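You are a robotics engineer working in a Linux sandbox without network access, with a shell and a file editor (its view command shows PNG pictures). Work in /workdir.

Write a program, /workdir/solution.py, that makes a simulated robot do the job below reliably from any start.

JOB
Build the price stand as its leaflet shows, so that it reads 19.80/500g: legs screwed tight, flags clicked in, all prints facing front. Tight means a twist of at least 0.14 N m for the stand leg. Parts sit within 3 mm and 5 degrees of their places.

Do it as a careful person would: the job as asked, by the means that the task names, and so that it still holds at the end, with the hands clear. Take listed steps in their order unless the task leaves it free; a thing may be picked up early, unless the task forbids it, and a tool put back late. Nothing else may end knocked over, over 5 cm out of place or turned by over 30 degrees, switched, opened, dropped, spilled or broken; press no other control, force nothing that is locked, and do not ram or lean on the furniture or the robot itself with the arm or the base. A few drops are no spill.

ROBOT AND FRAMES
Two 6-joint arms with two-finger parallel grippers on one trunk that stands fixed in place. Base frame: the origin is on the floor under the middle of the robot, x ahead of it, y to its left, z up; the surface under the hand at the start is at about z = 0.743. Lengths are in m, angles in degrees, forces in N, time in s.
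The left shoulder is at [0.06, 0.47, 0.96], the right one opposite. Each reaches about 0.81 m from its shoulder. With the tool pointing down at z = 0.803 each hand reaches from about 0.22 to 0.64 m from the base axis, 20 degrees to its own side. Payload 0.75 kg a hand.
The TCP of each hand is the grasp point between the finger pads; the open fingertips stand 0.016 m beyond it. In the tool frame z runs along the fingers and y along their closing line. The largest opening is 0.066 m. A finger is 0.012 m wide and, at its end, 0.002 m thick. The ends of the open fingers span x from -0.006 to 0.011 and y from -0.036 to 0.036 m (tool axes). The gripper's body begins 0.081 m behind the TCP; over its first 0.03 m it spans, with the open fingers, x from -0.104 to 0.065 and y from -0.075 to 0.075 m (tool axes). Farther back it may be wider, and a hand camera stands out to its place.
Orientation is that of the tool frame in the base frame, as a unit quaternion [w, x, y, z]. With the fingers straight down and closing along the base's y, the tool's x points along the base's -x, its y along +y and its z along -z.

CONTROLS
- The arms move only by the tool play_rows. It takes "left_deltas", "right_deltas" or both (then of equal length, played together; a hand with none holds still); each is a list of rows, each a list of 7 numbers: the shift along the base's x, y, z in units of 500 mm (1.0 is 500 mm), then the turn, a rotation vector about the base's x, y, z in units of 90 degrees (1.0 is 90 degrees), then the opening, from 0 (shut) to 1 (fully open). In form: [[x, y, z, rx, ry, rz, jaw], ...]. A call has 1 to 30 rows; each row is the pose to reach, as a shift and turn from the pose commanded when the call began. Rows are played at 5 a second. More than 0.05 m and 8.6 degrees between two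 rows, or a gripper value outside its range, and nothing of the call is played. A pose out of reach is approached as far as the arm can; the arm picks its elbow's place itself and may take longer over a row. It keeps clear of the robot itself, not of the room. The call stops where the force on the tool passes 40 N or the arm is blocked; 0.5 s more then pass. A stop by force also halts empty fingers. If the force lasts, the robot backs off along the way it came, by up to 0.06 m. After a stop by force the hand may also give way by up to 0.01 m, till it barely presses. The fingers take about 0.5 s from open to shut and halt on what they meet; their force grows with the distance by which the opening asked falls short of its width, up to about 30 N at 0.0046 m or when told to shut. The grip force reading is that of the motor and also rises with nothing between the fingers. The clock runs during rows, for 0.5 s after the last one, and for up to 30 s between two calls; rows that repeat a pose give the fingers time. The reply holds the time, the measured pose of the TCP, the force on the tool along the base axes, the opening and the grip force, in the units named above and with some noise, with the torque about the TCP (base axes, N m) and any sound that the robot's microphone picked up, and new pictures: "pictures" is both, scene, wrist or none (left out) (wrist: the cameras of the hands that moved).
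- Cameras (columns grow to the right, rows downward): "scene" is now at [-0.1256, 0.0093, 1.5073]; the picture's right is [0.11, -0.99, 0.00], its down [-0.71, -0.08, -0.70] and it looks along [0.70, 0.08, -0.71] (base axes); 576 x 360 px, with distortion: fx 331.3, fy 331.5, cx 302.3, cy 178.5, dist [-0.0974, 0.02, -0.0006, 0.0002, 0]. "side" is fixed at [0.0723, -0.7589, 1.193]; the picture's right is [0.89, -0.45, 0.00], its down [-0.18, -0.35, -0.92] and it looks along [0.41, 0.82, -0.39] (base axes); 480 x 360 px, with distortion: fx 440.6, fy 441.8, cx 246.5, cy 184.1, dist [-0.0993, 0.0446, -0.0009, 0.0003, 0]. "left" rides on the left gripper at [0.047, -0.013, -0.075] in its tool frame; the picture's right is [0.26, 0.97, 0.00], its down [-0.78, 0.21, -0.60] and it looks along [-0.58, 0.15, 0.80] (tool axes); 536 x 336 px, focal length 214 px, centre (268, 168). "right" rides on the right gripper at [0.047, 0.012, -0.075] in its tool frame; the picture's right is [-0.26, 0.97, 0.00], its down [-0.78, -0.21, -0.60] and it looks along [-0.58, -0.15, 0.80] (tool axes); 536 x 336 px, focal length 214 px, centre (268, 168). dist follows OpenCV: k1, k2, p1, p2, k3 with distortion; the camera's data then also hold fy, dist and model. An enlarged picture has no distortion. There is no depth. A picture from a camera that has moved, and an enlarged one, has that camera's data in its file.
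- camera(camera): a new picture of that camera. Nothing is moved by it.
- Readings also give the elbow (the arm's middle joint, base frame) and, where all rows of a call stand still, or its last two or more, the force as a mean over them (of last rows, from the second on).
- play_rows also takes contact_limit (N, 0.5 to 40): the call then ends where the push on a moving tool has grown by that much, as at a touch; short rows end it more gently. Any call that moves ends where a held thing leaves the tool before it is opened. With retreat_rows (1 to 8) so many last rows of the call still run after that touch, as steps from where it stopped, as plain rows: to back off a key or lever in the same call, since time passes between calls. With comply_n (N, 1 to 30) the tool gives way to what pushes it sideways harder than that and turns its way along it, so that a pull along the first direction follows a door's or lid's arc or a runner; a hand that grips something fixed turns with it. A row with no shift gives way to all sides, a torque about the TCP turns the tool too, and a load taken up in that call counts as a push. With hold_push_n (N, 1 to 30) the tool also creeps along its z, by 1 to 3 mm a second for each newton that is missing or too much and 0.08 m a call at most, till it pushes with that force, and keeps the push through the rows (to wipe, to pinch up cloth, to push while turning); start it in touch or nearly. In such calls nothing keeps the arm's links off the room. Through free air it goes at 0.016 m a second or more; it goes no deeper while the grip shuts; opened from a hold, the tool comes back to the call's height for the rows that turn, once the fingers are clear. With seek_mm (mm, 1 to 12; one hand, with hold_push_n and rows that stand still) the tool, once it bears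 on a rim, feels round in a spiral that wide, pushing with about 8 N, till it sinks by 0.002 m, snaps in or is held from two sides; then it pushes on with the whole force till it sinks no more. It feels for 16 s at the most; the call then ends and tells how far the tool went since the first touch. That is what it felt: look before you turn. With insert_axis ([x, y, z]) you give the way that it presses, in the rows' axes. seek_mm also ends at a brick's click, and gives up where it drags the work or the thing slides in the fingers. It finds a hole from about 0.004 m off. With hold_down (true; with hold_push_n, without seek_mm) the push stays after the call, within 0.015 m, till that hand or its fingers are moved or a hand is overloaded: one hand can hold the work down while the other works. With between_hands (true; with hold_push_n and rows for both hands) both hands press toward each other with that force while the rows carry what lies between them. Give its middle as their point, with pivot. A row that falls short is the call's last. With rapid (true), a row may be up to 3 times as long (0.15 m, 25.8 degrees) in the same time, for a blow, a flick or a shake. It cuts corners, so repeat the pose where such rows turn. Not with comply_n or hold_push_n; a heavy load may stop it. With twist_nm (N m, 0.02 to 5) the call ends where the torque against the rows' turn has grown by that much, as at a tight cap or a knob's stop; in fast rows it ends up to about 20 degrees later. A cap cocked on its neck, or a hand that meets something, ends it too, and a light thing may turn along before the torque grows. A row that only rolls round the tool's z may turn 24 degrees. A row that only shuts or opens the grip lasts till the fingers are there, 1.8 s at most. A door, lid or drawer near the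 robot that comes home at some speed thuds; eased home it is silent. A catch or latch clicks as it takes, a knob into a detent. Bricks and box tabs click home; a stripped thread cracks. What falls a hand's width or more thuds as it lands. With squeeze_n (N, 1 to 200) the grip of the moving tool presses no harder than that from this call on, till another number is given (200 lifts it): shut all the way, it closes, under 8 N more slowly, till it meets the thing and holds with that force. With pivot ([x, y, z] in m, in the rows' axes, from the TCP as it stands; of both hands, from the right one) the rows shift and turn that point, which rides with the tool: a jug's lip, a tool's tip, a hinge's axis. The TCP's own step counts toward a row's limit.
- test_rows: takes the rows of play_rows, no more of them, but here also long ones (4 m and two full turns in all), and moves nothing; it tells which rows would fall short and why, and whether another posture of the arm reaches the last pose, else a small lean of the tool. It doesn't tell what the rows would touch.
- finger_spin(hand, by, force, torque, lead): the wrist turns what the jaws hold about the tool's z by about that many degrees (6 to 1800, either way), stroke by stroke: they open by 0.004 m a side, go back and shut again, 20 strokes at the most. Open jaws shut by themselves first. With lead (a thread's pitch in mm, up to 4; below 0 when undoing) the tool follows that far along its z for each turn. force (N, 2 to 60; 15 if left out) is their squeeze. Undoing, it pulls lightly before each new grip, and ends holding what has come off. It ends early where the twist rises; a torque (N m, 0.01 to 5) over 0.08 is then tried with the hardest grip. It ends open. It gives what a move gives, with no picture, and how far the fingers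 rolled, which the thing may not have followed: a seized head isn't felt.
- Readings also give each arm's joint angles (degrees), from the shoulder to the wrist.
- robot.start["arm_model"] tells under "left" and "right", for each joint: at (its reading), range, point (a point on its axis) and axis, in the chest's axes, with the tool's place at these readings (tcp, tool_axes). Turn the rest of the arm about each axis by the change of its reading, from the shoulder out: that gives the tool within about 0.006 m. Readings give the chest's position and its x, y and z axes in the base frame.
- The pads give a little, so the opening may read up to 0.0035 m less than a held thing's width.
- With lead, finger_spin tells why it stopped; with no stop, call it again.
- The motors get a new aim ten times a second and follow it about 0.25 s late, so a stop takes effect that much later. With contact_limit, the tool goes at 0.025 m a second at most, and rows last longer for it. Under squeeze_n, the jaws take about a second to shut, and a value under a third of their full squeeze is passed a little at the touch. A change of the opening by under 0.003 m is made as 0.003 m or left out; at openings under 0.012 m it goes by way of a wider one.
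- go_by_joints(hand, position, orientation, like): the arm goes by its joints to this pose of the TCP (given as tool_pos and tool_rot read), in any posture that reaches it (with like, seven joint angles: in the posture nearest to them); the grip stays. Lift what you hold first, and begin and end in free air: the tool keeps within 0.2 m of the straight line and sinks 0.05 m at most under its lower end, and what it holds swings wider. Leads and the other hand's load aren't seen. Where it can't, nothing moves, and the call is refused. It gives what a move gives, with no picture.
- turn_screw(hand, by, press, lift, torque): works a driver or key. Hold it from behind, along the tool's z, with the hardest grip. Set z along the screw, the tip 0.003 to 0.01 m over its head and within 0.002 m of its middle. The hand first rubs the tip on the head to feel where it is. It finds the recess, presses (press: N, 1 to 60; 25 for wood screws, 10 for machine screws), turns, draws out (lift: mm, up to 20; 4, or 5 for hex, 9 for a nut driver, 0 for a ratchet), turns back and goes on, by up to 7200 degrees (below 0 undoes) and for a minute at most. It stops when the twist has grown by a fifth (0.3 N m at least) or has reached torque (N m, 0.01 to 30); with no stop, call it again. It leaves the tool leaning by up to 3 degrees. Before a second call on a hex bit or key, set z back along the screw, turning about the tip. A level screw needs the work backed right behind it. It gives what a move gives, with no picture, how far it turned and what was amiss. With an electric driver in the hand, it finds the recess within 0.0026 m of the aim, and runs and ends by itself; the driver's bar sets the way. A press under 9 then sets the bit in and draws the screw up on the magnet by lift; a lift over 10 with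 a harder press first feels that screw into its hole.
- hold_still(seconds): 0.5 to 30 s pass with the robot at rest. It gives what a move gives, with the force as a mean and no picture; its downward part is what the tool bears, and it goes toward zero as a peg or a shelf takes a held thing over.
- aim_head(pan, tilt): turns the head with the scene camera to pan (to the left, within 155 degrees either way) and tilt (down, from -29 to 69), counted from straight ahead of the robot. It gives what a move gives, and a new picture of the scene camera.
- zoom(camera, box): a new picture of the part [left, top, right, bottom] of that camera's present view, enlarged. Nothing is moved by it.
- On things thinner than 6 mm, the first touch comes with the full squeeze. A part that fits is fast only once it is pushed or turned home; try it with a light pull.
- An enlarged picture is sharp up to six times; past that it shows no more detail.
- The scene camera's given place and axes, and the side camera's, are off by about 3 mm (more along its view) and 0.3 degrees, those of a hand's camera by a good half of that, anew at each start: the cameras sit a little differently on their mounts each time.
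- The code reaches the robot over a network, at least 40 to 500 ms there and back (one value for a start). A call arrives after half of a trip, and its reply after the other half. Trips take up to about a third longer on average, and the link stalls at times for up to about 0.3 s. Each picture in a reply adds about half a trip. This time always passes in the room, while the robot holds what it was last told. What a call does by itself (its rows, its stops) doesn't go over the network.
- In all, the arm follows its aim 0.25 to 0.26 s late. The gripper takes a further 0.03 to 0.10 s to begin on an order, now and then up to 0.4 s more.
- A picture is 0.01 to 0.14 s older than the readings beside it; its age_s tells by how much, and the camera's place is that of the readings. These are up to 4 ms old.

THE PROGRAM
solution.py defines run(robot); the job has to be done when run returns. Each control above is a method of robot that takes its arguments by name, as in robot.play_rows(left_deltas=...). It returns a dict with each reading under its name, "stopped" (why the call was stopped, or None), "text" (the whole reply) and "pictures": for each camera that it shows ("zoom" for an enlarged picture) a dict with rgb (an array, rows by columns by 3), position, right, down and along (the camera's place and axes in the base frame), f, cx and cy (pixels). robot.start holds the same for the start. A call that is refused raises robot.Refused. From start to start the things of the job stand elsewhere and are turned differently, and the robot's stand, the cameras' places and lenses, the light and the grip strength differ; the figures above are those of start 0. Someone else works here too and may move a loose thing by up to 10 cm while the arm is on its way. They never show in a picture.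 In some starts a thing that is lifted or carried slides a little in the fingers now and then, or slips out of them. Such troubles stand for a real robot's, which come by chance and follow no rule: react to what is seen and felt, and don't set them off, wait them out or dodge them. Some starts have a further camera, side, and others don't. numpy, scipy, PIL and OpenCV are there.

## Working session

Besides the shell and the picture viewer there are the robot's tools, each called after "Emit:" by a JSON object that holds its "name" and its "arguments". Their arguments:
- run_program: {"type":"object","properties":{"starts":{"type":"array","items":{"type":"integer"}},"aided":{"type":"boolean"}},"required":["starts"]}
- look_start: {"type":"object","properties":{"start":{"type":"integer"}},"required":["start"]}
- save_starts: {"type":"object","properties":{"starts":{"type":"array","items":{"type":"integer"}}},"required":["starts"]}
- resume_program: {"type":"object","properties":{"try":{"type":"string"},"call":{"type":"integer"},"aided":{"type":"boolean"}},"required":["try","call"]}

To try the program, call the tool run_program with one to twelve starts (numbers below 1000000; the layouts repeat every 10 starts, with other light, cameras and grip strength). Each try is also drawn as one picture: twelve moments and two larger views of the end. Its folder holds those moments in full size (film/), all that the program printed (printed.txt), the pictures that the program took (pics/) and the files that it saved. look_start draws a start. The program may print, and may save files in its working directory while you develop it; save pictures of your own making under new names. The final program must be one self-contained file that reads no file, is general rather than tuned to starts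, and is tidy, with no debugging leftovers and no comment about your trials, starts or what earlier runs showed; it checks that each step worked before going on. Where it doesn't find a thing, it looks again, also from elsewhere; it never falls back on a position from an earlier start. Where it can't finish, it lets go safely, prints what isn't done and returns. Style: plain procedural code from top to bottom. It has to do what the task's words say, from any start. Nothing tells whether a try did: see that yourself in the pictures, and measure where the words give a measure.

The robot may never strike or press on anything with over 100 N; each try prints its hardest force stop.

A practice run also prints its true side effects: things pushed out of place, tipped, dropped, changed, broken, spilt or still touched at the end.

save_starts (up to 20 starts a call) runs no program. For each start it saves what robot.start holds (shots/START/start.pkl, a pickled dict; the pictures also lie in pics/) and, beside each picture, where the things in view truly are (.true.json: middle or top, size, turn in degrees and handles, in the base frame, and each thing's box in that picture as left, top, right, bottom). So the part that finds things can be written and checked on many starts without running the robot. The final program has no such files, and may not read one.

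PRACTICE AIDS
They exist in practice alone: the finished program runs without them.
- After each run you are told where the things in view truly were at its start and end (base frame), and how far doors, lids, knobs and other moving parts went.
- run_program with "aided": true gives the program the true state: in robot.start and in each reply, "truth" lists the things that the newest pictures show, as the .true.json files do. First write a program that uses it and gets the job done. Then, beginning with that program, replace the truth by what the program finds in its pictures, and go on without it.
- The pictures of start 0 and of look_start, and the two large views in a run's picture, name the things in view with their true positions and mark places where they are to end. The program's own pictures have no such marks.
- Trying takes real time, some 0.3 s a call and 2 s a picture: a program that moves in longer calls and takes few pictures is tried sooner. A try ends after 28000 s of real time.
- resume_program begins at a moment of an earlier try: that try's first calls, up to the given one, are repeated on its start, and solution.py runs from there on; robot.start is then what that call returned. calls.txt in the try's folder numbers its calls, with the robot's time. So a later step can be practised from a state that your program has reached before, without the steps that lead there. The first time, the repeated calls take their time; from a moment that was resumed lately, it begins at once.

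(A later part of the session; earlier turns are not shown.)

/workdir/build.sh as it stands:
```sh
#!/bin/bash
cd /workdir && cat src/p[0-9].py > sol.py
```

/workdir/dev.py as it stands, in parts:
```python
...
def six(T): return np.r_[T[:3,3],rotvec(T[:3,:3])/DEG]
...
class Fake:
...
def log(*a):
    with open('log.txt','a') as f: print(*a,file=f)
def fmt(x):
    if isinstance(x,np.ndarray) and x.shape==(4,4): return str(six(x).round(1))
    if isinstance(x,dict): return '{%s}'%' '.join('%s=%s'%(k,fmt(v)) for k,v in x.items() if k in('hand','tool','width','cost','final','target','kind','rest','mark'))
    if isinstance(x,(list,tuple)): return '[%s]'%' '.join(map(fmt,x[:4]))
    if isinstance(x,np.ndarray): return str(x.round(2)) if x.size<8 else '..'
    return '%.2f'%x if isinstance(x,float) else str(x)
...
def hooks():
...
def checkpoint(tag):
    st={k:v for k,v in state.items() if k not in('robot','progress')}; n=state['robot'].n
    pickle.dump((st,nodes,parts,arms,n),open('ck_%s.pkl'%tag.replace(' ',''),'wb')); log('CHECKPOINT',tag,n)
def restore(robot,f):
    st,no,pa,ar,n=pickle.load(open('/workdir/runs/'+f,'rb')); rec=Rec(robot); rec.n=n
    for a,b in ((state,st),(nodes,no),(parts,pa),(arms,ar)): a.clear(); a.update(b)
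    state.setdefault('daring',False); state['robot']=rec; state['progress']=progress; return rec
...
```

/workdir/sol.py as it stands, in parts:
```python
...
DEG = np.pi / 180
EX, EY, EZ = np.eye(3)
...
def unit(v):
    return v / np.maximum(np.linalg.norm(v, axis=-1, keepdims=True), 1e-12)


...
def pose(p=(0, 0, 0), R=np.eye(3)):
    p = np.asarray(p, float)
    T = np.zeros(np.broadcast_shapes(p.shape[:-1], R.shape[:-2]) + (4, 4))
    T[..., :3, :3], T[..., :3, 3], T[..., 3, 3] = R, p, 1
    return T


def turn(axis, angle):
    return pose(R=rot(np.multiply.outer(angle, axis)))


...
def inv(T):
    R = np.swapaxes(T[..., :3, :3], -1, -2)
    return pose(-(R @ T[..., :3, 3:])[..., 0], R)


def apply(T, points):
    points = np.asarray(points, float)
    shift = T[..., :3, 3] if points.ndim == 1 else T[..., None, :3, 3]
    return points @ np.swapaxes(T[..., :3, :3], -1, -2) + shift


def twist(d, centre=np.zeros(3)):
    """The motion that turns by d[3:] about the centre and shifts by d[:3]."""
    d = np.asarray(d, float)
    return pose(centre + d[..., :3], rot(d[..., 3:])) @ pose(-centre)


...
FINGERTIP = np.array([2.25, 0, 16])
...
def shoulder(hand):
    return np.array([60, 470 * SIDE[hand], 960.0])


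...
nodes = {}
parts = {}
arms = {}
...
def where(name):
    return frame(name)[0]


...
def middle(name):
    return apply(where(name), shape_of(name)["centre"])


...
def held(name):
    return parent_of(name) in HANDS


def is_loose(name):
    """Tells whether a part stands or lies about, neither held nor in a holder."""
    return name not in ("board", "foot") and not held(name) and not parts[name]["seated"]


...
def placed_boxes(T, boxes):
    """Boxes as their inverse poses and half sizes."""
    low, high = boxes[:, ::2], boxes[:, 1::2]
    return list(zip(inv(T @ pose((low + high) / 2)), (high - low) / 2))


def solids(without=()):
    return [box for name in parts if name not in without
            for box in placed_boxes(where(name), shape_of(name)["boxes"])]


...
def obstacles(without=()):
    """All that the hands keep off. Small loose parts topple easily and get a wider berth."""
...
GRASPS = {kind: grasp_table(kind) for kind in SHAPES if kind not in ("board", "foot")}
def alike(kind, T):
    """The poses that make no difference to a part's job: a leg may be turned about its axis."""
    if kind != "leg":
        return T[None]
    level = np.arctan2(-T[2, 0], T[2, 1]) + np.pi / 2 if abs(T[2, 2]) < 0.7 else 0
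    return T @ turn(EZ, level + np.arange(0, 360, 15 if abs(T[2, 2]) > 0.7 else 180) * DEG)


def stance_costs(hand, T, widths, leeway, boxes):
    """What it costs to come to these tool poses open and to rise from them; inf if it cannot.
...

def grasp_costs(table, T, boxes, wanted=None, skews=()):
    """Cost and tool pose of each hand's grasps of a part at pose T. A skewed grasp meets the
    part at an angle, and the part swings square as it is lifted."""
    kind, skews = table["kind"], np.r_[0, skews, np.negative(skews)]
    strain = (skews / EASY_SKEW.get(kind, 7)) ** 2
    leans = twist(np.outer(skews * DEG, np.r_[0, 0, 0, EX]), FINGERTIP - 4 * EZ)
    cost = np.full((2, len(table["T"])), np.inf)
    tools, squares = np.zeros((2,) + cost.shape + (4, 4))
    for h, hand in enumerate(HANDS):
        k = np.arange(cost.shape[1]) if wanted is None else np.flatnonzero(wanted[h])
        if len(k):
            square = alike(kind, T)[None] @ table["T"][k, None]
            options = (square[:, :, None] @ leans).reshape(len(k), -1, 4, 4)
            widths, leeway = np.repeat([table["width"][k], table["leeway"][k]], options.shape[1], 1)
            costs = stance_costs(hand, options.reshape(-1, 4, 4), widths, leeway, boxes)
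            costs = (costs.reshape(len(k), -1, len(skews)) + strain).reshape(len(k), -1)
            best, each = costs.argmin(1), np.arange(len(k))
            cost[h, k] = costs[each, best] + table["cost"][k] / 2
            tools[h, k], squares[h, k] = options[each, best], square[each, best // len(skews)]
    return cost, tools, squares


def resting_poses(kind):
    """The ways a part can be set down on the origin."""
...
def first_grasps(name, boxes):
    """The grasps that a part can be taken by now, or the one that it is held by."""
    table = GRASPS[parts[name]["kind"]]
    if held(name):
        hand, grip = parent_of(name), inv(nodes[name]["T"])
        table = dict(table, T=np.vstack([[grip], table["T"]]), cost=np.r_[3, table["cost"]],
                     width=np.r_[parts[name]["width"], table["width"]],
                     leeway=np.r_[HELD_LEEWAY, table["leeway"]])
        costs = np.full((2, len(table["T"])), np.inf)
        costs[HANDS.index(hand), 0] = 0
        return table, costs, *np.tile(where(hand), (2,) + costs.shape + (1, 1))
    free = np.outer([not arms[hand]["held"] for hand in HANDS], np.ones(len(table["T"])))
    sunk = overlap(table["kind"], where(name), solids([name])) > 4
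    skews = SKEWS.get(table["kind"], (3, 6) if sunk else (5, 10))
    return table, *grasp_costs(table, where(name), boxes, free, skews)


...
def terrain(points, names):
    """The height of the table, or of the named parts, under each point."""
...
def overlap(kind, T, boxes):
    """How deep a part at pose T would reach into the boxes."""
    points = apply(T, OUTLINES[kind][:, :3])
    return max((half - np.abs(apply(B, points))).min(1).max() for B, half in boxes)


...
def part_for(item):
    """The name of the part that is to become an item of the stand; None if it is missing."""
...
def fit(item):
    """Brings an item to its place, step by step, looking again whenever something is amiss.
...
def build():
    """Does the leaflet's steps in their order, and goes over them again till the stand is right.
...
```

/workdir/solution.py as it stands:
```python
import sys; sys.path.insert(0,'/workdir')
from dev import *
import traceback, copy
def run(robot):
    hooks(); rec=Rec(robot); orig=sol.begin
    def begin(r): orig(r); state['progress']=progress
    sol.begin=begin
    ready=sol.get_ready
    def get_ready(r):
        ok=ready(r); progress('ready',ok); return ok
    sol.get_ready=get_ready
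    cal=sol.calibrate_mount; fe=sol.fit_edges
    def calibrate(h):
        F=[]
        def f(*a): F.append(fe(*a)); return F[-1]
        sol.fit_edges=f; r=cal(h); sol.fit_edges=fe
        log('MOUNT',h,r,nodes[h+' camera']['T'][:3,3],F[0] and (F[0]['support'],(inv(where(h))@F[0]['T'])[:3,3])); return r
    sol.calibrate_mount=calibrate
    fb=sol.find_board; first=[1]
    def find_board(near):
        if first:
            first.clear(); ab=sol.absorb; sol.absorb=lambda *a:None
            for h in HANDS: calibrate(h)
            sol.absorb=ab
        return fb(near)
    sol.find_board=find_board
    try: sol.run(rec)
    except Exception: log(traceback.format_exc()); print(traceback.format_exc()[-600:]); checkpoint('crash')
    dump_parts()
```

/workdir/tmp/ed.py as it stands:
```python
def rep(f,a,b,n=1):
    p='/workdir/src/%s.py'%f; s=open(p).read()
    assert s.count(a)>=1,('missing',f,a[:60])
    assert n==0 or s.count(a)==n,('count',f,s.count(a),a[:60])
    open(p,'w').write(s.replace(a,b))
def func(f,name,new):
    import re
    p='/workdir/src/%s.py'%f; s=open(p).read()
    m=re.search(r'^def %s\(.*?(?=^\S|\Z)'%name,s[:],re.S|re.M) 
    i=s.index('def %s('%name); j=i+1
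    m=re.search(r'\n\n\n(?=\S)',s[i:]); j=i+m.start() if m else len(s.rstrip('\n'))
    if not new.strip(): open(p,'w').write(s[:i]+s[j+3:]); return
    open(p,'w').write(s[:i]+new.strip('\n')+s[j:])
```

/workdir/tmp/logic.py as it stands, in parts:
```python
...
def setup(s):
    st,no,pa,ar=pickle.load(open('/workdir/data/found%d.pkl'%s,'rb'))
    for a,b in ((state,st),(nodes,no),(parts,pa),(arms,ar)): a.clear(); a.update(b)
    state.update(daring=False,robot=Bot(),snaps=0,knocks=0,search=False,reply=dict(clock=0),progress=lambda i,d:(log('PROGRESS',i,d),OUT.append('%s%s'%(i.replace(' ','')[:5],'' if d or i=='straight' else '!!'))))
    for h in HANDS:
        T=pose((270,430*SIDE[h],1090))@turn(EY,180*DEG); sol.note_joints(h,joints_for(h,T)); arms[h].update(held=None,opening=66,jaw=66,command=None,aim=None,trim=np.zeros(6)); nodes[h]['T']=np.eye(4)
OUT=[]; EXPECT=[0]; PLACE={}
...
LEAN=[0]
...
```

View /workdir/tmp/a.png

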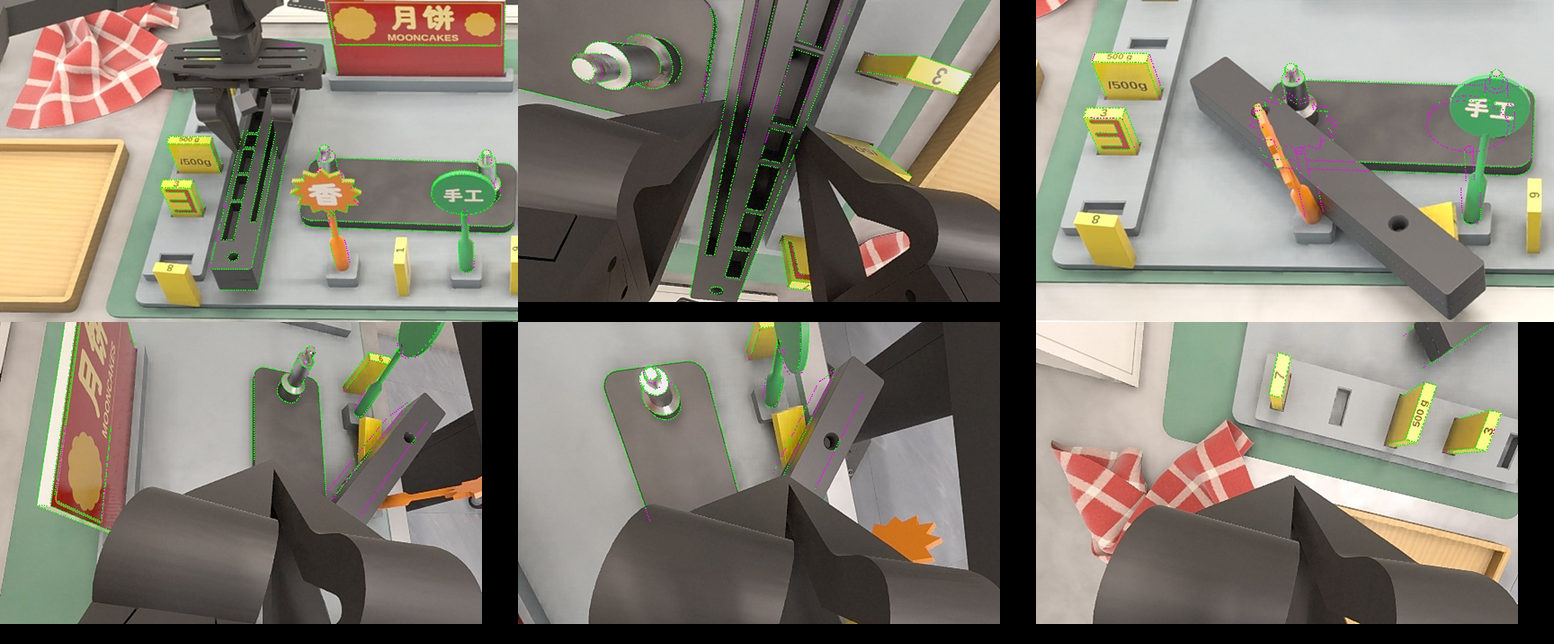

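```bash
cd /workdir; cat > tmp/r11.py <<'E'
import sys; sys.path.insert(0,'/workdir')
from dev import *
runs=['045_start220','045_start221','033_start162','045_start223','033_start164','045_start225','037_start176','037_start167','045_start228','045_start229']
for r in runs:
    rb=Fake(None); restore(rb,r+'/ck_ready.pkl')
    o=[]
    for i in ('left leg','right leg','rail','yuan','one','nine','eight','zero'):
        n=part_for(i); T=where(n); c=middle(n); tilt=np.degrees(np.arccos(np.clip(T[2,2],-1,1)))
        o.append('%s(%.0f,%.0f,%.0f t%.0f%s)'%(i[:3] if 'leg' not in i else i[0]+'L',*c,tilt,' y%.0f'%np.degrees(np.arctan2(T[1,0],T[0,0])) if i=='rail' else ''))
    print(r[-1],inv(where('base'))[:2,3].round(0),' '.join(o))
E
./py tmp/r11.py
```

```text
0 [459. -10.] lL(-100,137,11 t97) rL(-100,-155,31 t0) rai(80,0,16 t0 y0) yua(202,-173,-3 t90) one(-146,-6,28 t0) nin(-73,-288,20 t1) eig(145,146,27 t1) zer(170,-55,20 t1)
1 [455.  -7.] lL(-96,133,11 t97) rL(-86,-147,11 t96) rai(79,-2,17 t0 y-1) yua(-40,-180,27 t1) one(204,222,-3 t90) nin(73,-179,28 t1) eig(17,277,19 t1) zer(-146,-129,28 t1)
2 [455.  41.] lL(-126,137,11 t97) rL(-111,-167,11 t96) rai(80,-0,17 t0 y-0) yua(-52,-286,20 t1) one(129,163,28 t1) nin(-37,-165,28 t1) eig(-176,-75,17 t1) zer(18,-280,20 t1)
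3 [453. -10.] lL(-100,155,31 t0) rL(-100,-155,31 t0) rai(80,0,17 t0 y-0) yua(75,-311,13 t46) one(-95,289,19 t0) nin(-151,-161,28 t2) eig(-203,143,-6 t91) zer(203,-199,-3 t90)
4 [457.  94.] lL(-100,155,31 t0) rL(-82,-175,11 t98) rai(80,-0,17 t0 y-0) yua(-9,-162,28 t1) one(32,155,27 t1) nin(147,-315,12 t59) eig(-84,280,20 t1) zer(-79,-141,28 t0)
5 [ 463. -113.] lL(-102,142,11 t97) rL(-100,-155,31 t0) rai(80,-0,17 t1 y-0) yua(49,-277,20 t0) one(124,131,28 t2) nin(-54,-310,8 t113) eig(-20,163,28 t1) zer(-24,-146,28 t0)
6 [455.  -4.] lL(-89,153,11 t97) rL(-100,-155,32 t0) rai(80,0,17 t0 y-0) yua(-143,-175,28 t2) one(150,127,28 t0) nin(-126,-107,28 t1) eig(-157,266,20 t0) zer(176,-320,-6 t90)
7 [505. -39.] lL(-112,162,11 t97) rL(-100,-155,32 t0) rai(56,-11,17 t0 y-1) yua(-30,-289,20 t1) one(107,175,29 t1) nin(-157,-29,28 t0) eig(-5,172,28 t1) zer(86,-299,17 t1)Traceback (most recent call last):
  File "/workdir/tmp/r11.py", line 8, in <module>
    n=part_for(i); T=where(n); c=middle(n); tilt=np.degrees(np.arccos(np.clip(T[2,2],-1,1)))
                     ~~~~~^^^
  File "/workdir/sol.py", line 415, in where
    return frame(name)[0]
           ~~~~~^^^^^^
  File "/workdir/sol.py", line 403, in frame
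    node = nodes[name]
           ~~~~~^^^^^^
KeyError: None
```

```bash
cd /workdir; cat > tmp/lay.py <<'E'
"""dry runs of the planner on wholly random layouts: lay.py first last step | seeds"""
from logic import *
import logic
def gap(kind,T,boxes):
    pts=apply(T,OUTLINES[kind][:,:3])
    return min(np.linalg.norm(np.maximum(np.abs(apply(B,pts))-h,0),axis=1).min() for B,h in boxes)
def scatter(r):
    bx=505 if r.random()<0.2 else 455; by=r.choice([-110,-60,-40,-10,-10,40,90])
    nodes['base']['T']=pose((-bx,-by,-751))@twist(np.r_[r.normal(0,3.5,2),r.normal(0,1.5),0,0,r.normal(0,0.4)*DEG])
    for h in HANDS: nodes[h+' joints']['T']=nodes[h+' joints']['T']+r.normal(0,0.15,6)*DEG
    names={i:part_for(i) for i in ('rail','left leg','right leg','yuan','one','nine','eight','zero')}
    for k,n in enumerate(names.values()):
        if n!='rail': nodes[n]['T']=pose((2000,100*k,0))
    out=['B(%d,%d)'%(bx,by)]
    for i,n in names.items():
        kind=parts[n]['kind']
        boxes=[(T,h) for T,h in solids([n])+placed_boxes(np.eye(4),SURROUNDINGS) if inv(T)[2,3]+h@np.abs(T[:3,2])>1]
        for _ in range(2000):
            if i=='rail':
                T=pose((80,0,0)); tag=''
                if bx>500: T=pose((80+r.uniform(-25,3),r.uniform(-30,30),0))@turn(EZ,(r.normal(0,1.5)+180*(r.random()<0.5))*DEG); tag='rail(%.0f,%.0f,%.0f)'%(*T[:2,3],six(T)[5])
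            elif 'leg' in i:
                s=1 if i[0]=='l' else -1; T=pose((-100,155*s,0)); tag=''
                if r.random()<0.6:
                    T=pose((-100+r.uniform(-27,20),s*(155+r.uniform(-23,22)),0))@turn(EZ,r.uniform(0,7))@resting_poses('leg')[1]; tag='%sL(%.0f,%.0f)'%(i[0],*apply(T,(0,0,30))[:2])
            else:
                lying=r.random()<0.2; p=np.array([r.uniform(-205,205),r.uniform(-320,290),0])
                T=pose(p)@turn(EZ,r.uniform(0,7))@(up(5)@turn(EY,r.choice([90,-90])*DEG) if lying else up(28))
                z=terrain(apply(T,SHAPES[kind]['corners']),['board'])
                if np.ptp(z)>0.1 or z[0]>1: continue
                T=up(z[0])@T; tag='%s(%.0f,%.0f%s)'%(i[:3],*p[:2],'L'*lying)
                base=apply(inv(where('base')),p)
                if min(np.linalg.norm((base-shoulder(h))[:2]) for h in HANDS)>690: continue
            if gap(kind,T,boxes)>(12 if kind.startswith('tile') else 4) and overlap(kind,T,boxes)<0: nodes[n]['T']=T; out.append(tag); break
    return [o for o in out if o]
def one(seed):
    os.makedirs('/workdir/tmp/w/l%d'%seed,exist_ok=True); os.chdir('/workdir/tmp/w/l%d'%seed); open('log.txt','w'); setup(33); OUT.clear(); t=time.time(); LEAN[0]=0
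    mv=scatter(np.random.default_rng(seed)); checkpoint('ready')
    try: res=sol.build()
    except Exception: res=traceback.format_exc()[-700:]
    if res: checkpoint('end')
    print(seed,'ok' if not res else 'FAIL '+str(res[0] if isinstance(res,list) else res),'grips',sum(o in('l','r') for o in OUT),'T?'*OUT.count('T?'),' '.join(mv),'%.0fs'%(time.time()-t),flush=True)
if __name__=='__main__':
    for seed in (range(*map(int,sys.argv[2:])) if sys.argv[1]=='r' else map(int,sys.argv[1:])): one(seed)
E
cat py; (./py tmp/lay.py r 0 60 2 > tmp/lay0.txt 2>&1 &) ; sleep 2; (./py tmp/lay.py r 1 60 2 > tmp/lay1.txt 2>&1 &); sleep 560; cat tmp/lay0.txt tmp/lay1.txt
```

```text
#!/bin/bash
export OMP_NUM_THREADS=1 OPENBLAS_NUM_THREADS=1 PYTHONPATH=/workdir:$PYTHONPATH; cd /workdir; ./build.sh; exec python3 "$@"
0 ok grips 18  B(455,-10) lL(-107,133) yua(203,259) one(26,-162) nin(182,-243) eig(-202,151) zer(198,195) 21s
2 FAIL one grips 7  B(455,-110) lL(-118,148) yua(38,147) one(198,-48L) nin(194,-109) eig(200,268) zer(-33,-157) 219s
4 FAIL yuan grips 6  B(455,90) lL(-99,164) yua(180,35) one(187,231) nin(-65,136) eig(193,188) zer(-9,142) 14s
6 ok grips 19  B(455,-10) rL(-118,-154) yua(36,-125) one(-203,102) nin(188,-193) eig(-88,103) zer(-188,-186) 31s
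8 ok grips 18  B(455,-60) yua(200,-248) one(-197,94) nin(-178,-304) eig(-180,266) zer(178,-115) 26s
10 ok grips 20  B(455,-60) lL(-85,142) rL(-81,-155) yua(-20,-155) one(-134,-137) nin(-187,62) eig(190,-147) zer(195,262) 37s
12 ok grips 19  B(455,90) lL(-118,162) yua(-197,257) one(123,133) nin(80,-278) eig(-16,165) zer(-202,-277L) 42s
14 ok grips 18  B(455,-10) rL(-96,-134) yua(196,143) one(-186,-181) nin(-203,-230) eig(-118,-8) zer(203,241) 25s
16 ok grips 21  B(455,40) rL(-101,-150) yua(189,59) one(10,146) nin(-181,66) eig(-22,-152L) zer(-192,-10) 31s
18 ok grips 18  B(455,-60) yua(-197,95) one(-96,2) nin(-71,278) eig(198,-310) zer(-31,138) 30s
20 ok grips 22  B(455,-60) lL(-123,153) rL(-109,-143) yua(-104,7) one(-46,166) nin(35,130) eig(-195,-226) zer(194,225) 37s
22 ok grips 18  B(455,-10) lL(-84,149) rL(-103,-162) yua(10,166) one(186,250) nin(-188,-171) eig(-196,-229) zer(-147,161) 21s
1 ok grips 20  B(455,40) lL(-114,139) rL(-122,-160) yua(-179,71) one(-12,-153) nin(-203,-160) eig(-76,-129) zer(171,101) 29s
3 ok grips 23  B(505,-60) rail(74,-12,0) lL(-91,134) rL(-123,-162) yua(-92,23) one(205,-232) nin(191,-319) eig(-41,-155) zer(-139,-23) 31s
5 FAIL yuan grips 3  B(455,-110) rL(-101,-144) yua(185,-76) one(200,-206) nin(-182,-318) eig(176,223) zer(-197,20) 9s
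7 ok grips 16  B(455,-10) yua(-189,214) one(-193,-245) nin(-203,139) eig(-186,-302) zer(-194,77L) 28s
9 ok grips 21  B(455,90) lL(-92,145) yua(174,-265) one(-9,164) nin(71,168) eig(-183,-243) zer(-6,137) 30s
11 ok grips 22  B(505,40) rail(78,3,179) lL(-104,148) rL(-114,-136) yua(-116,-300) one(-198,-223) nin(-23,160L) eig(-190,-101) zer(150,147) 54s
13 ok grips 19  B(455,40) yua(-53,-157) one(-139,-124) nin(10,-147) eig(-133,5) zer(-205,-163L) 43s
15 ok grips 18  B(455,-10) lL(-83,147) rL(-82,-166) yua(36,-168) one(71,-274) nin(-89,20) eig(-197,-192) zer(202,-141) 21s
17 ok grips 19  B(455,-110) lL(-119,153) rL(-84,-169) yua(27,-176) one(-198,-130) nin(-196,-181) eig(-25,-161) zer(-204,71) 25s
19 ok grips 16  B(455,-40) yua(-147,120) one(177,-187) nin(-189,-207) eig(190,171) zer(200,-162) 17s
21 ok grips 18  B(455,-40) rL(-106,-162) yua(-200,74) one(-198,-313) nin(-202,39) eig(-197,-204) zer(-55,-150) 26s
23 ok grips 20  B(455,-40) yua(-200,185) one(203,-232L) nin(25,-143) eig(195,149L) zer(-199,219) 64s
25 FAIL zero grips 15  B(505,40) rail(63,-5,180) rL(-103,-160) yua(-113,108) one(179,173) nin(13,147) eig(-54,-169) zer(183,-306) 40s
27 ok grips 19  B(455,-60) rL(-97,-172) yua(193,-312) one(-203,287) nin(201,-81) eig(-202,78) zer(197,-202) 26s
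29 ok grips 24  B(505,-10) rail(56,27,-179) lL(-114,166) yua(138,133) one(-95,-110) nin(-101,-15) eig(101,-162) zer(140,-145) 57s
31 ok grips 16  B(455,-10) rL(-95,-163) yua(-114,-99) one(-192,-61) nin(-112,123) eig(-181,62) zer(-114,-20) 22s
33 ok grips 17  B(455,-40) lL(-107,150) yua(-198,7) one(-145,-274) nin(-4,-167) eig(-198,253) zer(39,-79) 22s
```

```bash
cd /workdir; for s in 4 5 25; do echo "== $s"; awk '/PROGRESS/{buf=""} {buf=buf"\n"$0; if ($0 ~ /PROGRESS .* False/) exit; keep=buf} END{print keep}' tmp/w/l$s/log.txt | grep -v 'move\|   part' | cut -c1-200 | head -40; done
```

```text
== 4

PROGRESS rail True
# 79 t=281 fit yuan
## 79 t=281 plan tile30 7 [-33.4 101.9 109.8   0.    0.   -0. ]
## 79 plan -> None cpu 0
## 79 t=281 clear_way tile30 7 yuan
### 79 t=281 plan tile30 7 [-33.4 101.9 109.8   0.    0.   -0. ] [card star tile30 3 tile44]
### 79 plan -> {hand=left tool=[171.2  33.4  49.  171.7  24.3  47.1] width=10.00 cost=2.12 target=[-33.4 101.9 109.8   0.    0.   -0. ] final=True} cpu 0
### 79 t=281 plan tile30 7 [-33.4 101.9 109.8   0.    0.   -0. ] [card]
### 79 plan -> {hand=left tool=[171.2  33.4  49.  171.7  24.3  47.1] width=10.00 cost=2.12 target=[-33.4 101.9 109.8   0.    0.   -0. ] final=True} cpu 0
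### 79 t=281 plan card [139.9  -0.1   1.    0.    0.2   0. ]
### 79 plan -> None cpu 0
### 79 t=281 plan tile30 7 [-33.4 101.9 109.8   0.    0.   -0. ] [star]
### 79 plan -> None cpu 0
### 79 t=281 plan tile30 7 [-33.4 101.9 109.8   0.    0.   -0. ] [tile30 3]
### 79 plan -> None cpu 0
### 79 t=281 plan tile30 7 [-33.4 101.9 109.8   0.    0.   -0. ] [tile44]
### 79 plan -> None cpu 0
### 79 t=281 plan tile30 7 [-33.4 101.9 109.8   0.    0.   -0. ] [tile30 6]
### 79 plan -> None cpu 0
### 79 t=281 plan tile30 7 [-33.4 101.9 109.8   0.    0.   -0. ] [tile30 4]
### 79 plan -> None cpu 0
### 79 t=281 plan tile30 7 [-33.4 101.9 109.8   0.    0.   -0. ] [round]
### 79 plan -> None cpu 0
### 79 t=281 plan tile30 7 [-33.4 101.9 109.8   0.    0.   -0. ] [tile30 5]
### 79 plan -> None cpu 0
### 79 t=281 plan tile30 7 [-33.4 101.9 109.8   0.    0.   -0. ] [tile16]
### 79 plan -> None cpu 0
### 79 t=281 plan tile30 7 [-33.4 101.9 109.8   0.    0.   -0. ] [card star tile30 3 tile44]
### 79 plan -> {hand=left tool=[171.2  33.4  49.  171.7  24.3  47.1] width=10.00 cost=2.12 target=[-33.4 101.9 109.8   0.    0.   -0. ] final=True} cpu 0
### 79 t=281 plan tile30 7 [-33.4 101.9 109.8   0.    0.   -0. ] [card tile30 3 tile44 tile30 6]
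### 79 plan -> {hand=left tool=[171.2  33.4  49.  171.7  24.3  47.1] width=10.00 cost=2.12 target=[-33.4 101.9 109.8   0.    0.   -0. ] final=True} cpu 0
### 79 t=281 plan tile30 7 [-33.4 101.9 109.8   0.    0.   -0. ] [tile30 3 tile44 tile30 6 tile30 4]
### 79 plan -> None cpu 0
### 79 t=281 plan tile30 7 [-33.4 101.9 109.8   0.    0.   -0. ] [card tile30 3 tile44 tile30 6]
### 79 plan -> {hand=left tool=[171.2  33.4  49.  171.7  24.3  47.1] width=10.00 cost=2.12 target=[-33.4 101.9 109.8   0.    0.   -0. ] final=True} cpu 0
### 79 t=281 plan tile30 7 [-33.4 101.9 109.8   0.    0.   -0. ] [card tile30 3 tile44 tile30 6]
### 79 plan -> {hand=left tool=[171.2  33.4  49.  171.7  24.3  47.1] width=10.00 cost=2.12 target=[-33.4 101.9 109.8   0.    0.   -0. ] final=True} cpu 0
### 79 t=281 plan tile30 7 [-33.4 101.9 109.8   0.    0.   -0. ] [card tile30 3 tile44 tile30 6]
### 79 plan -> {hand=left tool=[171.2  33.4  49.  171.7  24.3  47.1] width=10.00 cost=2.12 target=[-33.4 101.9 109.8   0.    0.   -0. ] final=True} cpu 0
== 5

PROGRESS rail True
# 50 t=184 fit yuan
## 50 t=184 plan tile30 7 [-33.4 101.9 109.8   0.    0.   -0. ]
## 50 plan -> None cpu 0
## 50 t=184 clear_way tile30 7 yuan
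### 50 t=184 plan tile30 7 [-33.4 101.9 109.8   0.    0.   -0. ] [card star tile30 5 tile44]
### 50 plan -> {hand=right tool=[180.5 -77.6  49.4 -20.4 148.8   5.5] width=30.00 cost=1.10 target=[-33.4 101.9 109.8   0.    0.   -0. ] final=True} cpu 0
### 50 t=184 plan tile30 7 [-33.4 101.9 109.8   0.    0.   -0. ] [card]
### 50 plan -> {hand=right tool=[180.5 -77.6  49.4 -20.4 148.8   5.5] width=30.00 cost=1.10 target=[-33.4 101.9 109.8   0.    0.   -0. ] final=True} cpu 0
### 50 t=184 plan card [139.9  -0.1   1.    0.    0.2   0. ]
### 50 plan -> None cpu 0
### 50 t=184 plan tile30 7 [-33.4 101.9 109.8   0.    0.   -0. ] [star]
### 50 plan -> None cpu 0
### 50 t=184 plan tile30 7 [-33.4 101.9 109.8   0.    0.   -0. ] [tile30 5]
### 50 plan -> None cpu 0
### 50 t=184 plan tile30 7 [-33.4 101.9 109.8   0.    0.   -0. ] [tile44]
### 50 plan -> None cpu 0
### 50 t=184 plan tile30 7 [-33.4 101.9 109.8   0.    0.   -0. ] [tile16]
### 50 plan -> None cpu 0
### 50 t=184 plan tile30 7 [-33.4 101.9 109.8   0.    0.   -0. ] [round]
### 50 plan -> None cpu 0
### 50 t=184 plan tile30 7 [-33.4 101.9 109.8   0.    0.   -0. ] [tile30 6]
### 50 plan -> None cpu 0
### 50 t=184 plan tile30 7 [-33.4 101.9 109.8   0.    0.   -0. ] [tile30 4]
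### 50 plan -> None cpu 0
### 50 t=184 plan tile30 7 [-33.4 101.9 109.8   0.    0.   -0. ] [tile30 3]
### 50 plan -> None cpu 0
### 50 t=184 plan tile30 7 [-33.4 101.9 109.8   0.    0.   -0. ] [card star tile30 5 tile44]
### 50 plan -> {hand=right tool=[180.5 -77.6  49.4 -20.4 148.8   5.5] width=30.00 cost=1.10 target=[-33.4 101.9 109.8   0.    0.   -0. ] final=True} cpu 0
### 50 t=184 plan tile30 7 [-33.4 101.9 109.8   0.    0.   -0. ] [card tile30 5 tile44 tile16]
### 50 plan -> {hand=right tool=[180.5 -77.6  49.4 -20.4 148.8   5.5] width=30.00 cost=1.10 target=[-33.4 101.9 109.8   0.    0.   -0. ] final=True} cpu 0
### 50 t=184 plan tile30 7 [-33.4 101.9 109.8   0.    0.   -0. ] [tile30 5 tile44 tile16 tile30 6]
### 50 plan -> None cpu 0
### 50 t=184 plan tile30 7 [-33.4 101.9 109.8   0.    0.   -0. ] [card tile30 5 tile44 tile16]
### 50 plan -> {hand=right tool=[180.5 -77.6  49.4 -20.4 148.8   5.5] width=30.00 cost=1.10 target=[-33.4 101.9 109.8   0.    0.   -0. ] final=True} cpu 0
### 50 t=184 plan tile30 7 [-33.4 101.9 109.8   0.    0.   -0. ] [card tile30 5 tile44 tile16]
### 50 plan -> {hand=right tool=[180.5 -77.6  49.4 -20.4 148.8   5.5] width=30.00 cost=1.10 target=[-33.4 101.9 109.8   0.    0.   -0. ] final=True} cpu 0
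### 50 t=184 plan tile30 7 [-33.4 101.9 109.8   0.    0.   -0. ] [card tile30 5 tile44 tile16]
### 50 plan -> {hand=right tool=[180.5 -77.6  49.4 -20.4 148.8   5.5] width=30.00 cost=1.10 target=[-33.4 101.9 109.8   0.    0.   -0. ] final=True} cpu 0
== 25

PROGRESS eight True
# 167 t=561 fit zero
## 167 t=561 plan tile30 6 [-33.5 -54.1 109.8   0.    0.   -0. ]
## 167 plan -> None cpu 0
## 167 t=561 clear_way tile30 6 zero
### 167 t=561 plan tile30 6 [-33.5 -54.1 109.8   0.    0.   -0. ] [round star card tile44]
### 167 plan -> None cpu 0
## 167 clear_way -> False cpu 0
## 167 t=561 plan tile30 6 [-33.5 -54.1 109.8   0.    0.   -0. ]
## 167 plan -> None cpu 0
## 167 t=561 clear_way tile30 6 zero
### 167 t=561 plan tile30 6 [-33.5 -54.1 109.8   0.    0.   -0. ] [round star card tile44]
### 167 plan -> None cpu 0
## 167 clear_way -> False cpu 0
## 167 t=561 plan tile30 6 [-33.5 -54.1 109.8   0.    0.   -0. ]
## 167 plan -> None cpu 0
## 167 t=561 clear_way tile30 6 zero
### 167 t=561 plan tile30 6 [-33.5 -54.1 109.8   0.    0.   -0. ] [round star card tile44]
### 167 plan -> None cpu 0
## 167 clear_way -> False cpu 0
## 167 t=561 plan tile30 6 [-33.5 -54.1 109.8   0.    0.   -0. ]
## 167 plan -> None cpu 0
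## 167 t=561 clear_way tile30 6 zero
### 167 t=561 plan tile30 6 [-33.5 -54.1 109.8   0.    0.   -0. ] [round star card tile44]
### 167 plan -> None cpu 0
## 167 clear_way -> False cpu 0
# 167 fit -> False cpu 0
```

```bash
cd /workdir; sleep 420; cat tmp/lay0.txt tmp/lay1.txt | grep -c ok; cat tmp/lay0.txt tmp/lay1.txt | grep -v ' ok '; cat tmp/lay0.txt tmp/lay1.txt | grep 'T?'; pgrep -f lay.py
```

```text
51
2 FAIL one grips 7  B(455,-110) lL(-118,148) yua(38,147) one(198,-48L) nin(194,-109) eig(200,268) zer(-33,-157) 219s
4 FAIL yuan grips 6  B(455,90) lL(-99,164) yua(180,35) one(187,231) nin(-65,136) eig(193,188) zer(-9,142) 14s
28 FAIL yuan grips 4  B(455,-60) rL(-120,-148) yua(198,-65) one(30,145) nin(200,-173) eig(142,-140) zer(-191,-27) 82s
5 FAIL yuan grips 3  B(455,-110) rL(-101,-144) yua(185,-76) one(200,-206) nin(-182,-318) eig(176,223) zer(-197,20) 9s
25 FAIL zero grips 15  B(505,40) rail(63,-5,180) rL(-103,-160) yua(-113,108) one(179,173) nin(13,147) eig(-54,-169) zer(183,-306) 40s
18005
```

```bash
cd /workdir; cat > tmp/lay2.py <<'E'
"""which tile poses can be gripped at all"""
from logic import *
from lay import gap
import collections
os.chdir('/workdir/tmp/w/t'); setup(33); r=np.random.default_rng(int(sys.argv[1]))
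names={i:part_for(i) for i in ('rail','left leg','right leg','yuan','one','nine','eight','zero')}
for k,n in enumerate(names.values()):
    if n!='rail': nodes[n]['T']=pose((2000,100*k,0))
n=names['yuan']; kind='tile30'; C=collections.Counter(); state['daring']=True
boxes=[(T,h) for T,h in solids([n])+placed_boxes(np.eye(4),SURROUNDINGS) if inv(T)[2,3]+h@np.abs(T[:3,2])>1]
B=[(455,-10),(455,-10),(455,40),(455,-10),(455,90),(455,-110),(455,-10),(505,-40),(505,90),(455,90)]
t=time.time()
while time.time()-t<float(sys.argv[2]):
    bx,by=B[r.integers(10)]; nodes['base']['T']=pose((-bx,-by,-751))
    p=np.array([r.uniform(-178,178),r.uniform(-305,292),0]); T=pose(p)@turn(EZ,r.uniform(0,7))@up(28); lying=False
    if gap(kind,T,boxes)<7 or overlap(kind,T,boxes)>0: continue
    z=terrain(apply(T,SHAPES[kind]['corners']),['board']); zc=terrain(p[None],['board'])[0]
    if np.ptp(z)>0.1 and zc<z.max():
        out=unit(p*(abs(p[0])>150,abs(p[1])>250,0)); d=T[:3,0]*np.sign(T[:3,0]@out)
        if d@out>0.6:
            lying=True; T=pose(p+33*d)@pose(R=T[:3,:3])@up(5)@turn(EY,r.choice([90,-90])*DEG); z=terrain(apply(T,SHAPES[kind]['corners']),['board'])
        else: continue
    T=up(z.max())@T
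    if overlap(kind,T,boxes)>0: continue
    nodes[n]['T']=T; C['all']+=1
    c=sol.first_grasps(n,obstacles([n,'rail']))[1]
    if np.isfinite(c.min()): C['direct']+=1; continue
    res='never'
    for other in ('card','star','round'):
        c=sol.first_grasps(n,obstacles([n,'rail',other]))[1].min(1)
        if np.isfinite(c.min()):
            cc=sol.first_grasps(other,obstacles([other,'rail']))[1].min(1)
            res=other+(' lifted' if np.isfinite(c+cc[::-1]).any() else ' one-handed')
    C[res]+=1
    if 'lifted' not in res: print(res,(bx,by),middle(n).round(0),'L'*lying,'yaw %.0f'%np.degrees(np.arctan2(T[1,1],T[0,1])))
print(C)
E
./py tmp/lay2.py 1 200 > tmp/o1.txt & sleep 1; ./py tmp/lay2.py 2 200 > tmp/o2.txt; wait; tail -qn1 tmp/o1.txt tmp/o2.txt; cat tmp/o1.txt tmp/o2.txt | grep -v Counter | sort | awk 'NR%3==0' | head -50
```

```text
Counter({'all': 1976, 'direct': 1920, 'card lifted': 25, 'never': 25, 'card one-handed': 4, 'round lifted': 2})
Counter({'all': 2165, 'direct': 2097, 'never': 33, 'card lifted': 30, 'card one-handed': 5})
card one-handed (505, -40) [174.  -5.  20.]  yaw 107
card one-handed (505, -40) [177. -82.  20.]  yaw 83
card one-handed (505, 90) [193. 149.  -3.] L yaw 119
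never (455, -10) [196.  -2.  -3.] L yaw 138
never (455, -110) [190. 113.   5.] L yaw -125
never (455, 40) [ 181. -104.    5.] L yaw -39
never (455, 40) [198. -45.  -3.] L yaw -74
never (455, 90) [ 195. -143.   -3.] L yaw 85
never (455, 90) [ 199. -162.   -3.] L yaw 74
never (455, 90) [200.   3.  -3.] L yaw -73
never (505, -40) [ 194. -142.   -3.] L yaw 48
never (505, -40) [176.  78.  20.]  yaw -114
never (505, -40) [177.  46.  20.]  yaw 28
never (505, -40) [187. 143.   5.] L yaw 136
never (505, -40) [190. 187.   5.] L yaw 128
never (505, -40) [196. 133.  -3.] L yaw 77
never (505, -40) [199. 190.  -3.] L yaw -64
never (505, 90) [ 166. -290.   -3.] L yaw 8
never (505, 90) [ 193. -124.   -3.] L yaw -60
never (505, 90) [ 196. -220.   -3.] L yaw 115
never (505, 90) [175. -82.  20.]  yaw 74
never (505, 90) [198. -37.  -3.] L yaw 129
```

```bash
cd /workdir
cp -r src tmp/src_ctx13a; cat > tmp/e51.py <<'E'
from ed import *
func('p4','grasp_costs','''
def grasp_costs(table, T, boxes, wanted=None, skews=(), rolls=()):
    """Cost and tool pose of each hand's grasps of a part at pose T. A skewed or rolled grasp meets
    the part at an angle, and the part swings square as it is gripped and lifted."""
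    kind = table["kind"]
    skews, rolls = (np.r_[0, angles, np.negative(angles)] for angles in (skews, rolls))
    angles = np.array([(0, 0, 0, skew, 0, roll) for skew in skews for roll in rolls])
    strain = (angles ** 2).sum(1) / EASY_SKEW.get(kind, 7) ** 2
    leans = twist(angles * DEG, FINGERTIP - 4 * EZ)
    cost = np.full((2, len(table["T"])), np.inf)
    tools, squares = np.zeros((2,) + cost.shape + (4, 4))
    for h, hand in enumerate(HANDS):
        k = np.arange(cost.shape[1]) if wanted is None else np.flatnonzero(wanted[h])
        if len(k):
            square = alike(kind, T)[None] @ table["T"][k, None]
            options = (square[:, :, None] @ leans).reshape(len(k), -1, 4, 4)
            widths, leeway = np.repeat([table["width"][k], table["leeway"][k]], options.shape[1], 1)
            costs = stance_costs(hand, options.reshape(-1, 4, 4), widths, leeway, boxes)
            costs = (costs.reshape(len(k), -1, len(leans)) + strain).reshape(len(k), -1)
            best, each = costs.argmin(1), np.arange(len(k))
            cost[h, k] = costs[each, best] + table["cost"][k] / 2
            tools[h, k], squares[h, k] = options[each, best], square[each, best // len(leans)]
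    return cost, tools, squares
''')
rep('p4','''    return table, *grasp_costs(table, where(name), boxes, free, skews)
''','''    rolls = (10, 18) if state["daring"] and name.startswith("tile") and is_loose(name) else ()
    return table, *grasp_costs(table, where(name), boxes, free, skews, rolls)
''')
E
cd tmp; python3 e51.py; cd ..; sed -i 's/^    if gap(kind,T,boxes)<7/    if p[0]+bx>635: continue\n    if gap(kind,T,boxes)<7/; s/^while time.time()-t<float(sys.argv\[2\]):/while C["all"]<int(sys.argv[2]):/; s/r.uniform(-178,178)/r.uniform(*map(float,sys.argv[3:5]))/' tmp/lay2.py
cat > tmp/lay3.sh <<'E'
./py tmp/lay2.py 1 300 150 178 > tmp/o1.txt & sleep 1; ./py tmp/lay2.py 2 900 -178 150 > tmp/o2.txt; wait; tail -qn1 tmp/o1.txt tmp/o2.txt
E
sh tmp/lay3.sh; cat tmp/o1.txt tmp/o2.txt | grep -v Counter | sort | head -30; mv src tmp/src_roll; cp -r tmp/src_ctx13a src; sh tmp/lay3.sh; rm -r src; mv tmp/src_roll src
```

```text
Counter({'all': 300, 'direct': 254, 'card lifted': 35, 'never': 11})
Counter({'all': 900, 'direct': 900})
never (455, -10) [197.  13.  -3.] L yaw 94
never (455, -10) [199.  12.  -3.] L yaw -102
never (455, -10) [199.  27.  -3.] L yaw -54
never (455, -10) [200. -43.  -3.] L yaw -66
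never (455, -110) [193. 178.  -3.] L yaw 117
never (455, -110) [194. 175.  -3.] L yaw -137
never (455, -110) [194. 236.  -3.] L yaw 133
never (455, -110) [195. 135.  -3.] L yaw 121
never (455, 40) [199. -33.  -3.] L yaw -64
never (455, 90) [ 195. -162.   -3.] L yaw -113
never (455, 90) [ 205. -321.   -6.] L yaw -123
Counter({'all': 300, 'direct': 238, 'card lifted': 38, 'never': 24})
Counter({'all': 900, 'direct': 900})
```

```bash
cd /workdir; grep CHECKPOINT runs/045_start223/log.txt; cat > tmp/x9.py <<'E'
import sys; sys.path.insert(0,'/workdir')
from dev import *
import traceback
def run(robot):
    hooks(); restore(robot,'045_start223/ck_point.pkl')
    fg=sol.first_grasps; todo=[]
    def first_grasps(name,boxes):
        if held(name) or name not in todo: return fg(name,boxes)
        table=GRASPS[parts[name]['kind']]; out=[]
        for roll in (18,-18):
            L=twist(np.r_[0,0,0,0,0,roll*DEG],FINGERTIP-4*EZ)
            c,t,_=sol.grasp_costs(dict(table,T=table['T']@L),where(name),boxes)
            out.append((c,t,t@inv(L)))
        return (table,)+min(out,key=lambda o:o[0].min())
    sol.first_grasps=first_grasps
    so=sol.shut_on
    def shut_on(name,*a):
        r=so(name,*a); log('SHUT',r,arms[a[0]]['opening'],fmt(nodes[name]['T']) if name in nodes else '')
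        if r: todo.clear()
        return r
    sol.shut_on=shut_on
    try:
        for item in ('eight','zero'):
            todo.append(part_for(item)); sol.fit(item)
    except Exception: log(traceback.format_exc()); print(traceback.format_exc()[-600:])
E
./build.sh; cp tmp/x9.py solution.py
```

```text
CHECKPOINT ready 41
CHECKPOINT left leg 159
CHECKPOINT right leg 272
CHECKPOINT rail 313
CHECKPOINT yuan 390
CHECKPOINT one 427
CHECKPOINT nine 480
CHECKPOINT point 518
CHECKPOINT eight 630
CHECKPOINT zero 771
CHECKPOINT weight 813
CHECKPOINT card 849
CHECKPOINT star 911
CHECKPOINT round 947
CHECKPOINT click 998
CHECKPOINT straight 1012
```

Emit:
{"name": "resume_program", "arguments": {"try": "045_start223", "call": 518}}

```text
start 223: the program ran to its end; ended at 1284 s after 313 calls; force stops 0; side effects: price eight on the floor; picture: runs/046_start223/film.png
truly, at the start (base frame, m): tile rail middle [0.535, -0.01, 0.768], turned -90.0 degrees; yuan tile middle [0.529, -0.32, 0.764], turned 161.0 degrees; number one tile middle [0.36, 0.278, 0.771], turned -127.0 degrees; number nine tile middle [0.303, -0.171, 0.779], turned 91.0 degrees; point tile middle [0.571, -0.235, 0.78], turned -90.0 degrees; number eight tile middle [0.251, 0.133, 0.745], turned 91.0 degrees; number zero tile middle [0.657, -0.208, 0.748], turned -79.0 degrees; weight tile middle [0.455, 0.215, 0.78], turned -90.0 degrees; red name card middle [0.595, -0.01, 0.814], turned -90.0 degrees; stand leg middle [0.355, 0.145, 0.782], turned -90.0 degrees; stand leg middle [0.355, -0.165, 0.782], turned -90.0 degrees; orange star flag middle [0.33, 0.05, 0.832], turned -90.0 degrees; green round flag middle [0.33, -0.07, 0.831], turned -90.0 degrees; number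 three tile middle [0.397, 0.215, 0.78], turned -90.0 degrees; number five tile middle [0.339, -0.235, 0.78], turned -90.0 degrees; stand foot middle [0.43, -0.01, 0.763], turned -90.0 degrees
truly, at the end (base frame, m): tile rail middle [0.43, -0.011, 0.83], turned -91.0 degrees; yuan tile middle [0.422, 0.092, 0.861], turned -91.0 degrees; number one tile middle [0.422, 0.057, 0.861], turned -91.0 degrees; number nine tile middle [0.421, 0.024, 0.861], turned -91.0 degrees; point tile middle [0.421, -0.003, 0.861], turned -91.0 degrees; number eight tile middle [0.365, 0.103, 0.005], turned 15.0 degrees; number zero tile middle [0.421, -0.064, 0.861], turned -91.0 degrees; weight tile middle [0.455, 0.215, 0.78], turned -90.0 degrees; red name card middle [0.595, -0.01, 0.814], turned -90.0 degrees; stand leg middle [0.431, 0.069, 0.795], turned 154.0 degrees; stand leg middle [0.429, -0.091, 0.795], turned 87.0 degrees; orange star flag middle [0.33, 0.05, 0.832], turned -90.0 degrees; green round flag middle [0.33, -0.07, 0.831], turned -90.0 degrees; stand foot middle [0.43, -0.011, 0.763], turned -91.0 degrees; parts board middle [0.455, -0.01, 0.756], turned -90.0 degrees; number five tile middle [0.339, -0.235, 0.78], turned -90.0 degrees
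```

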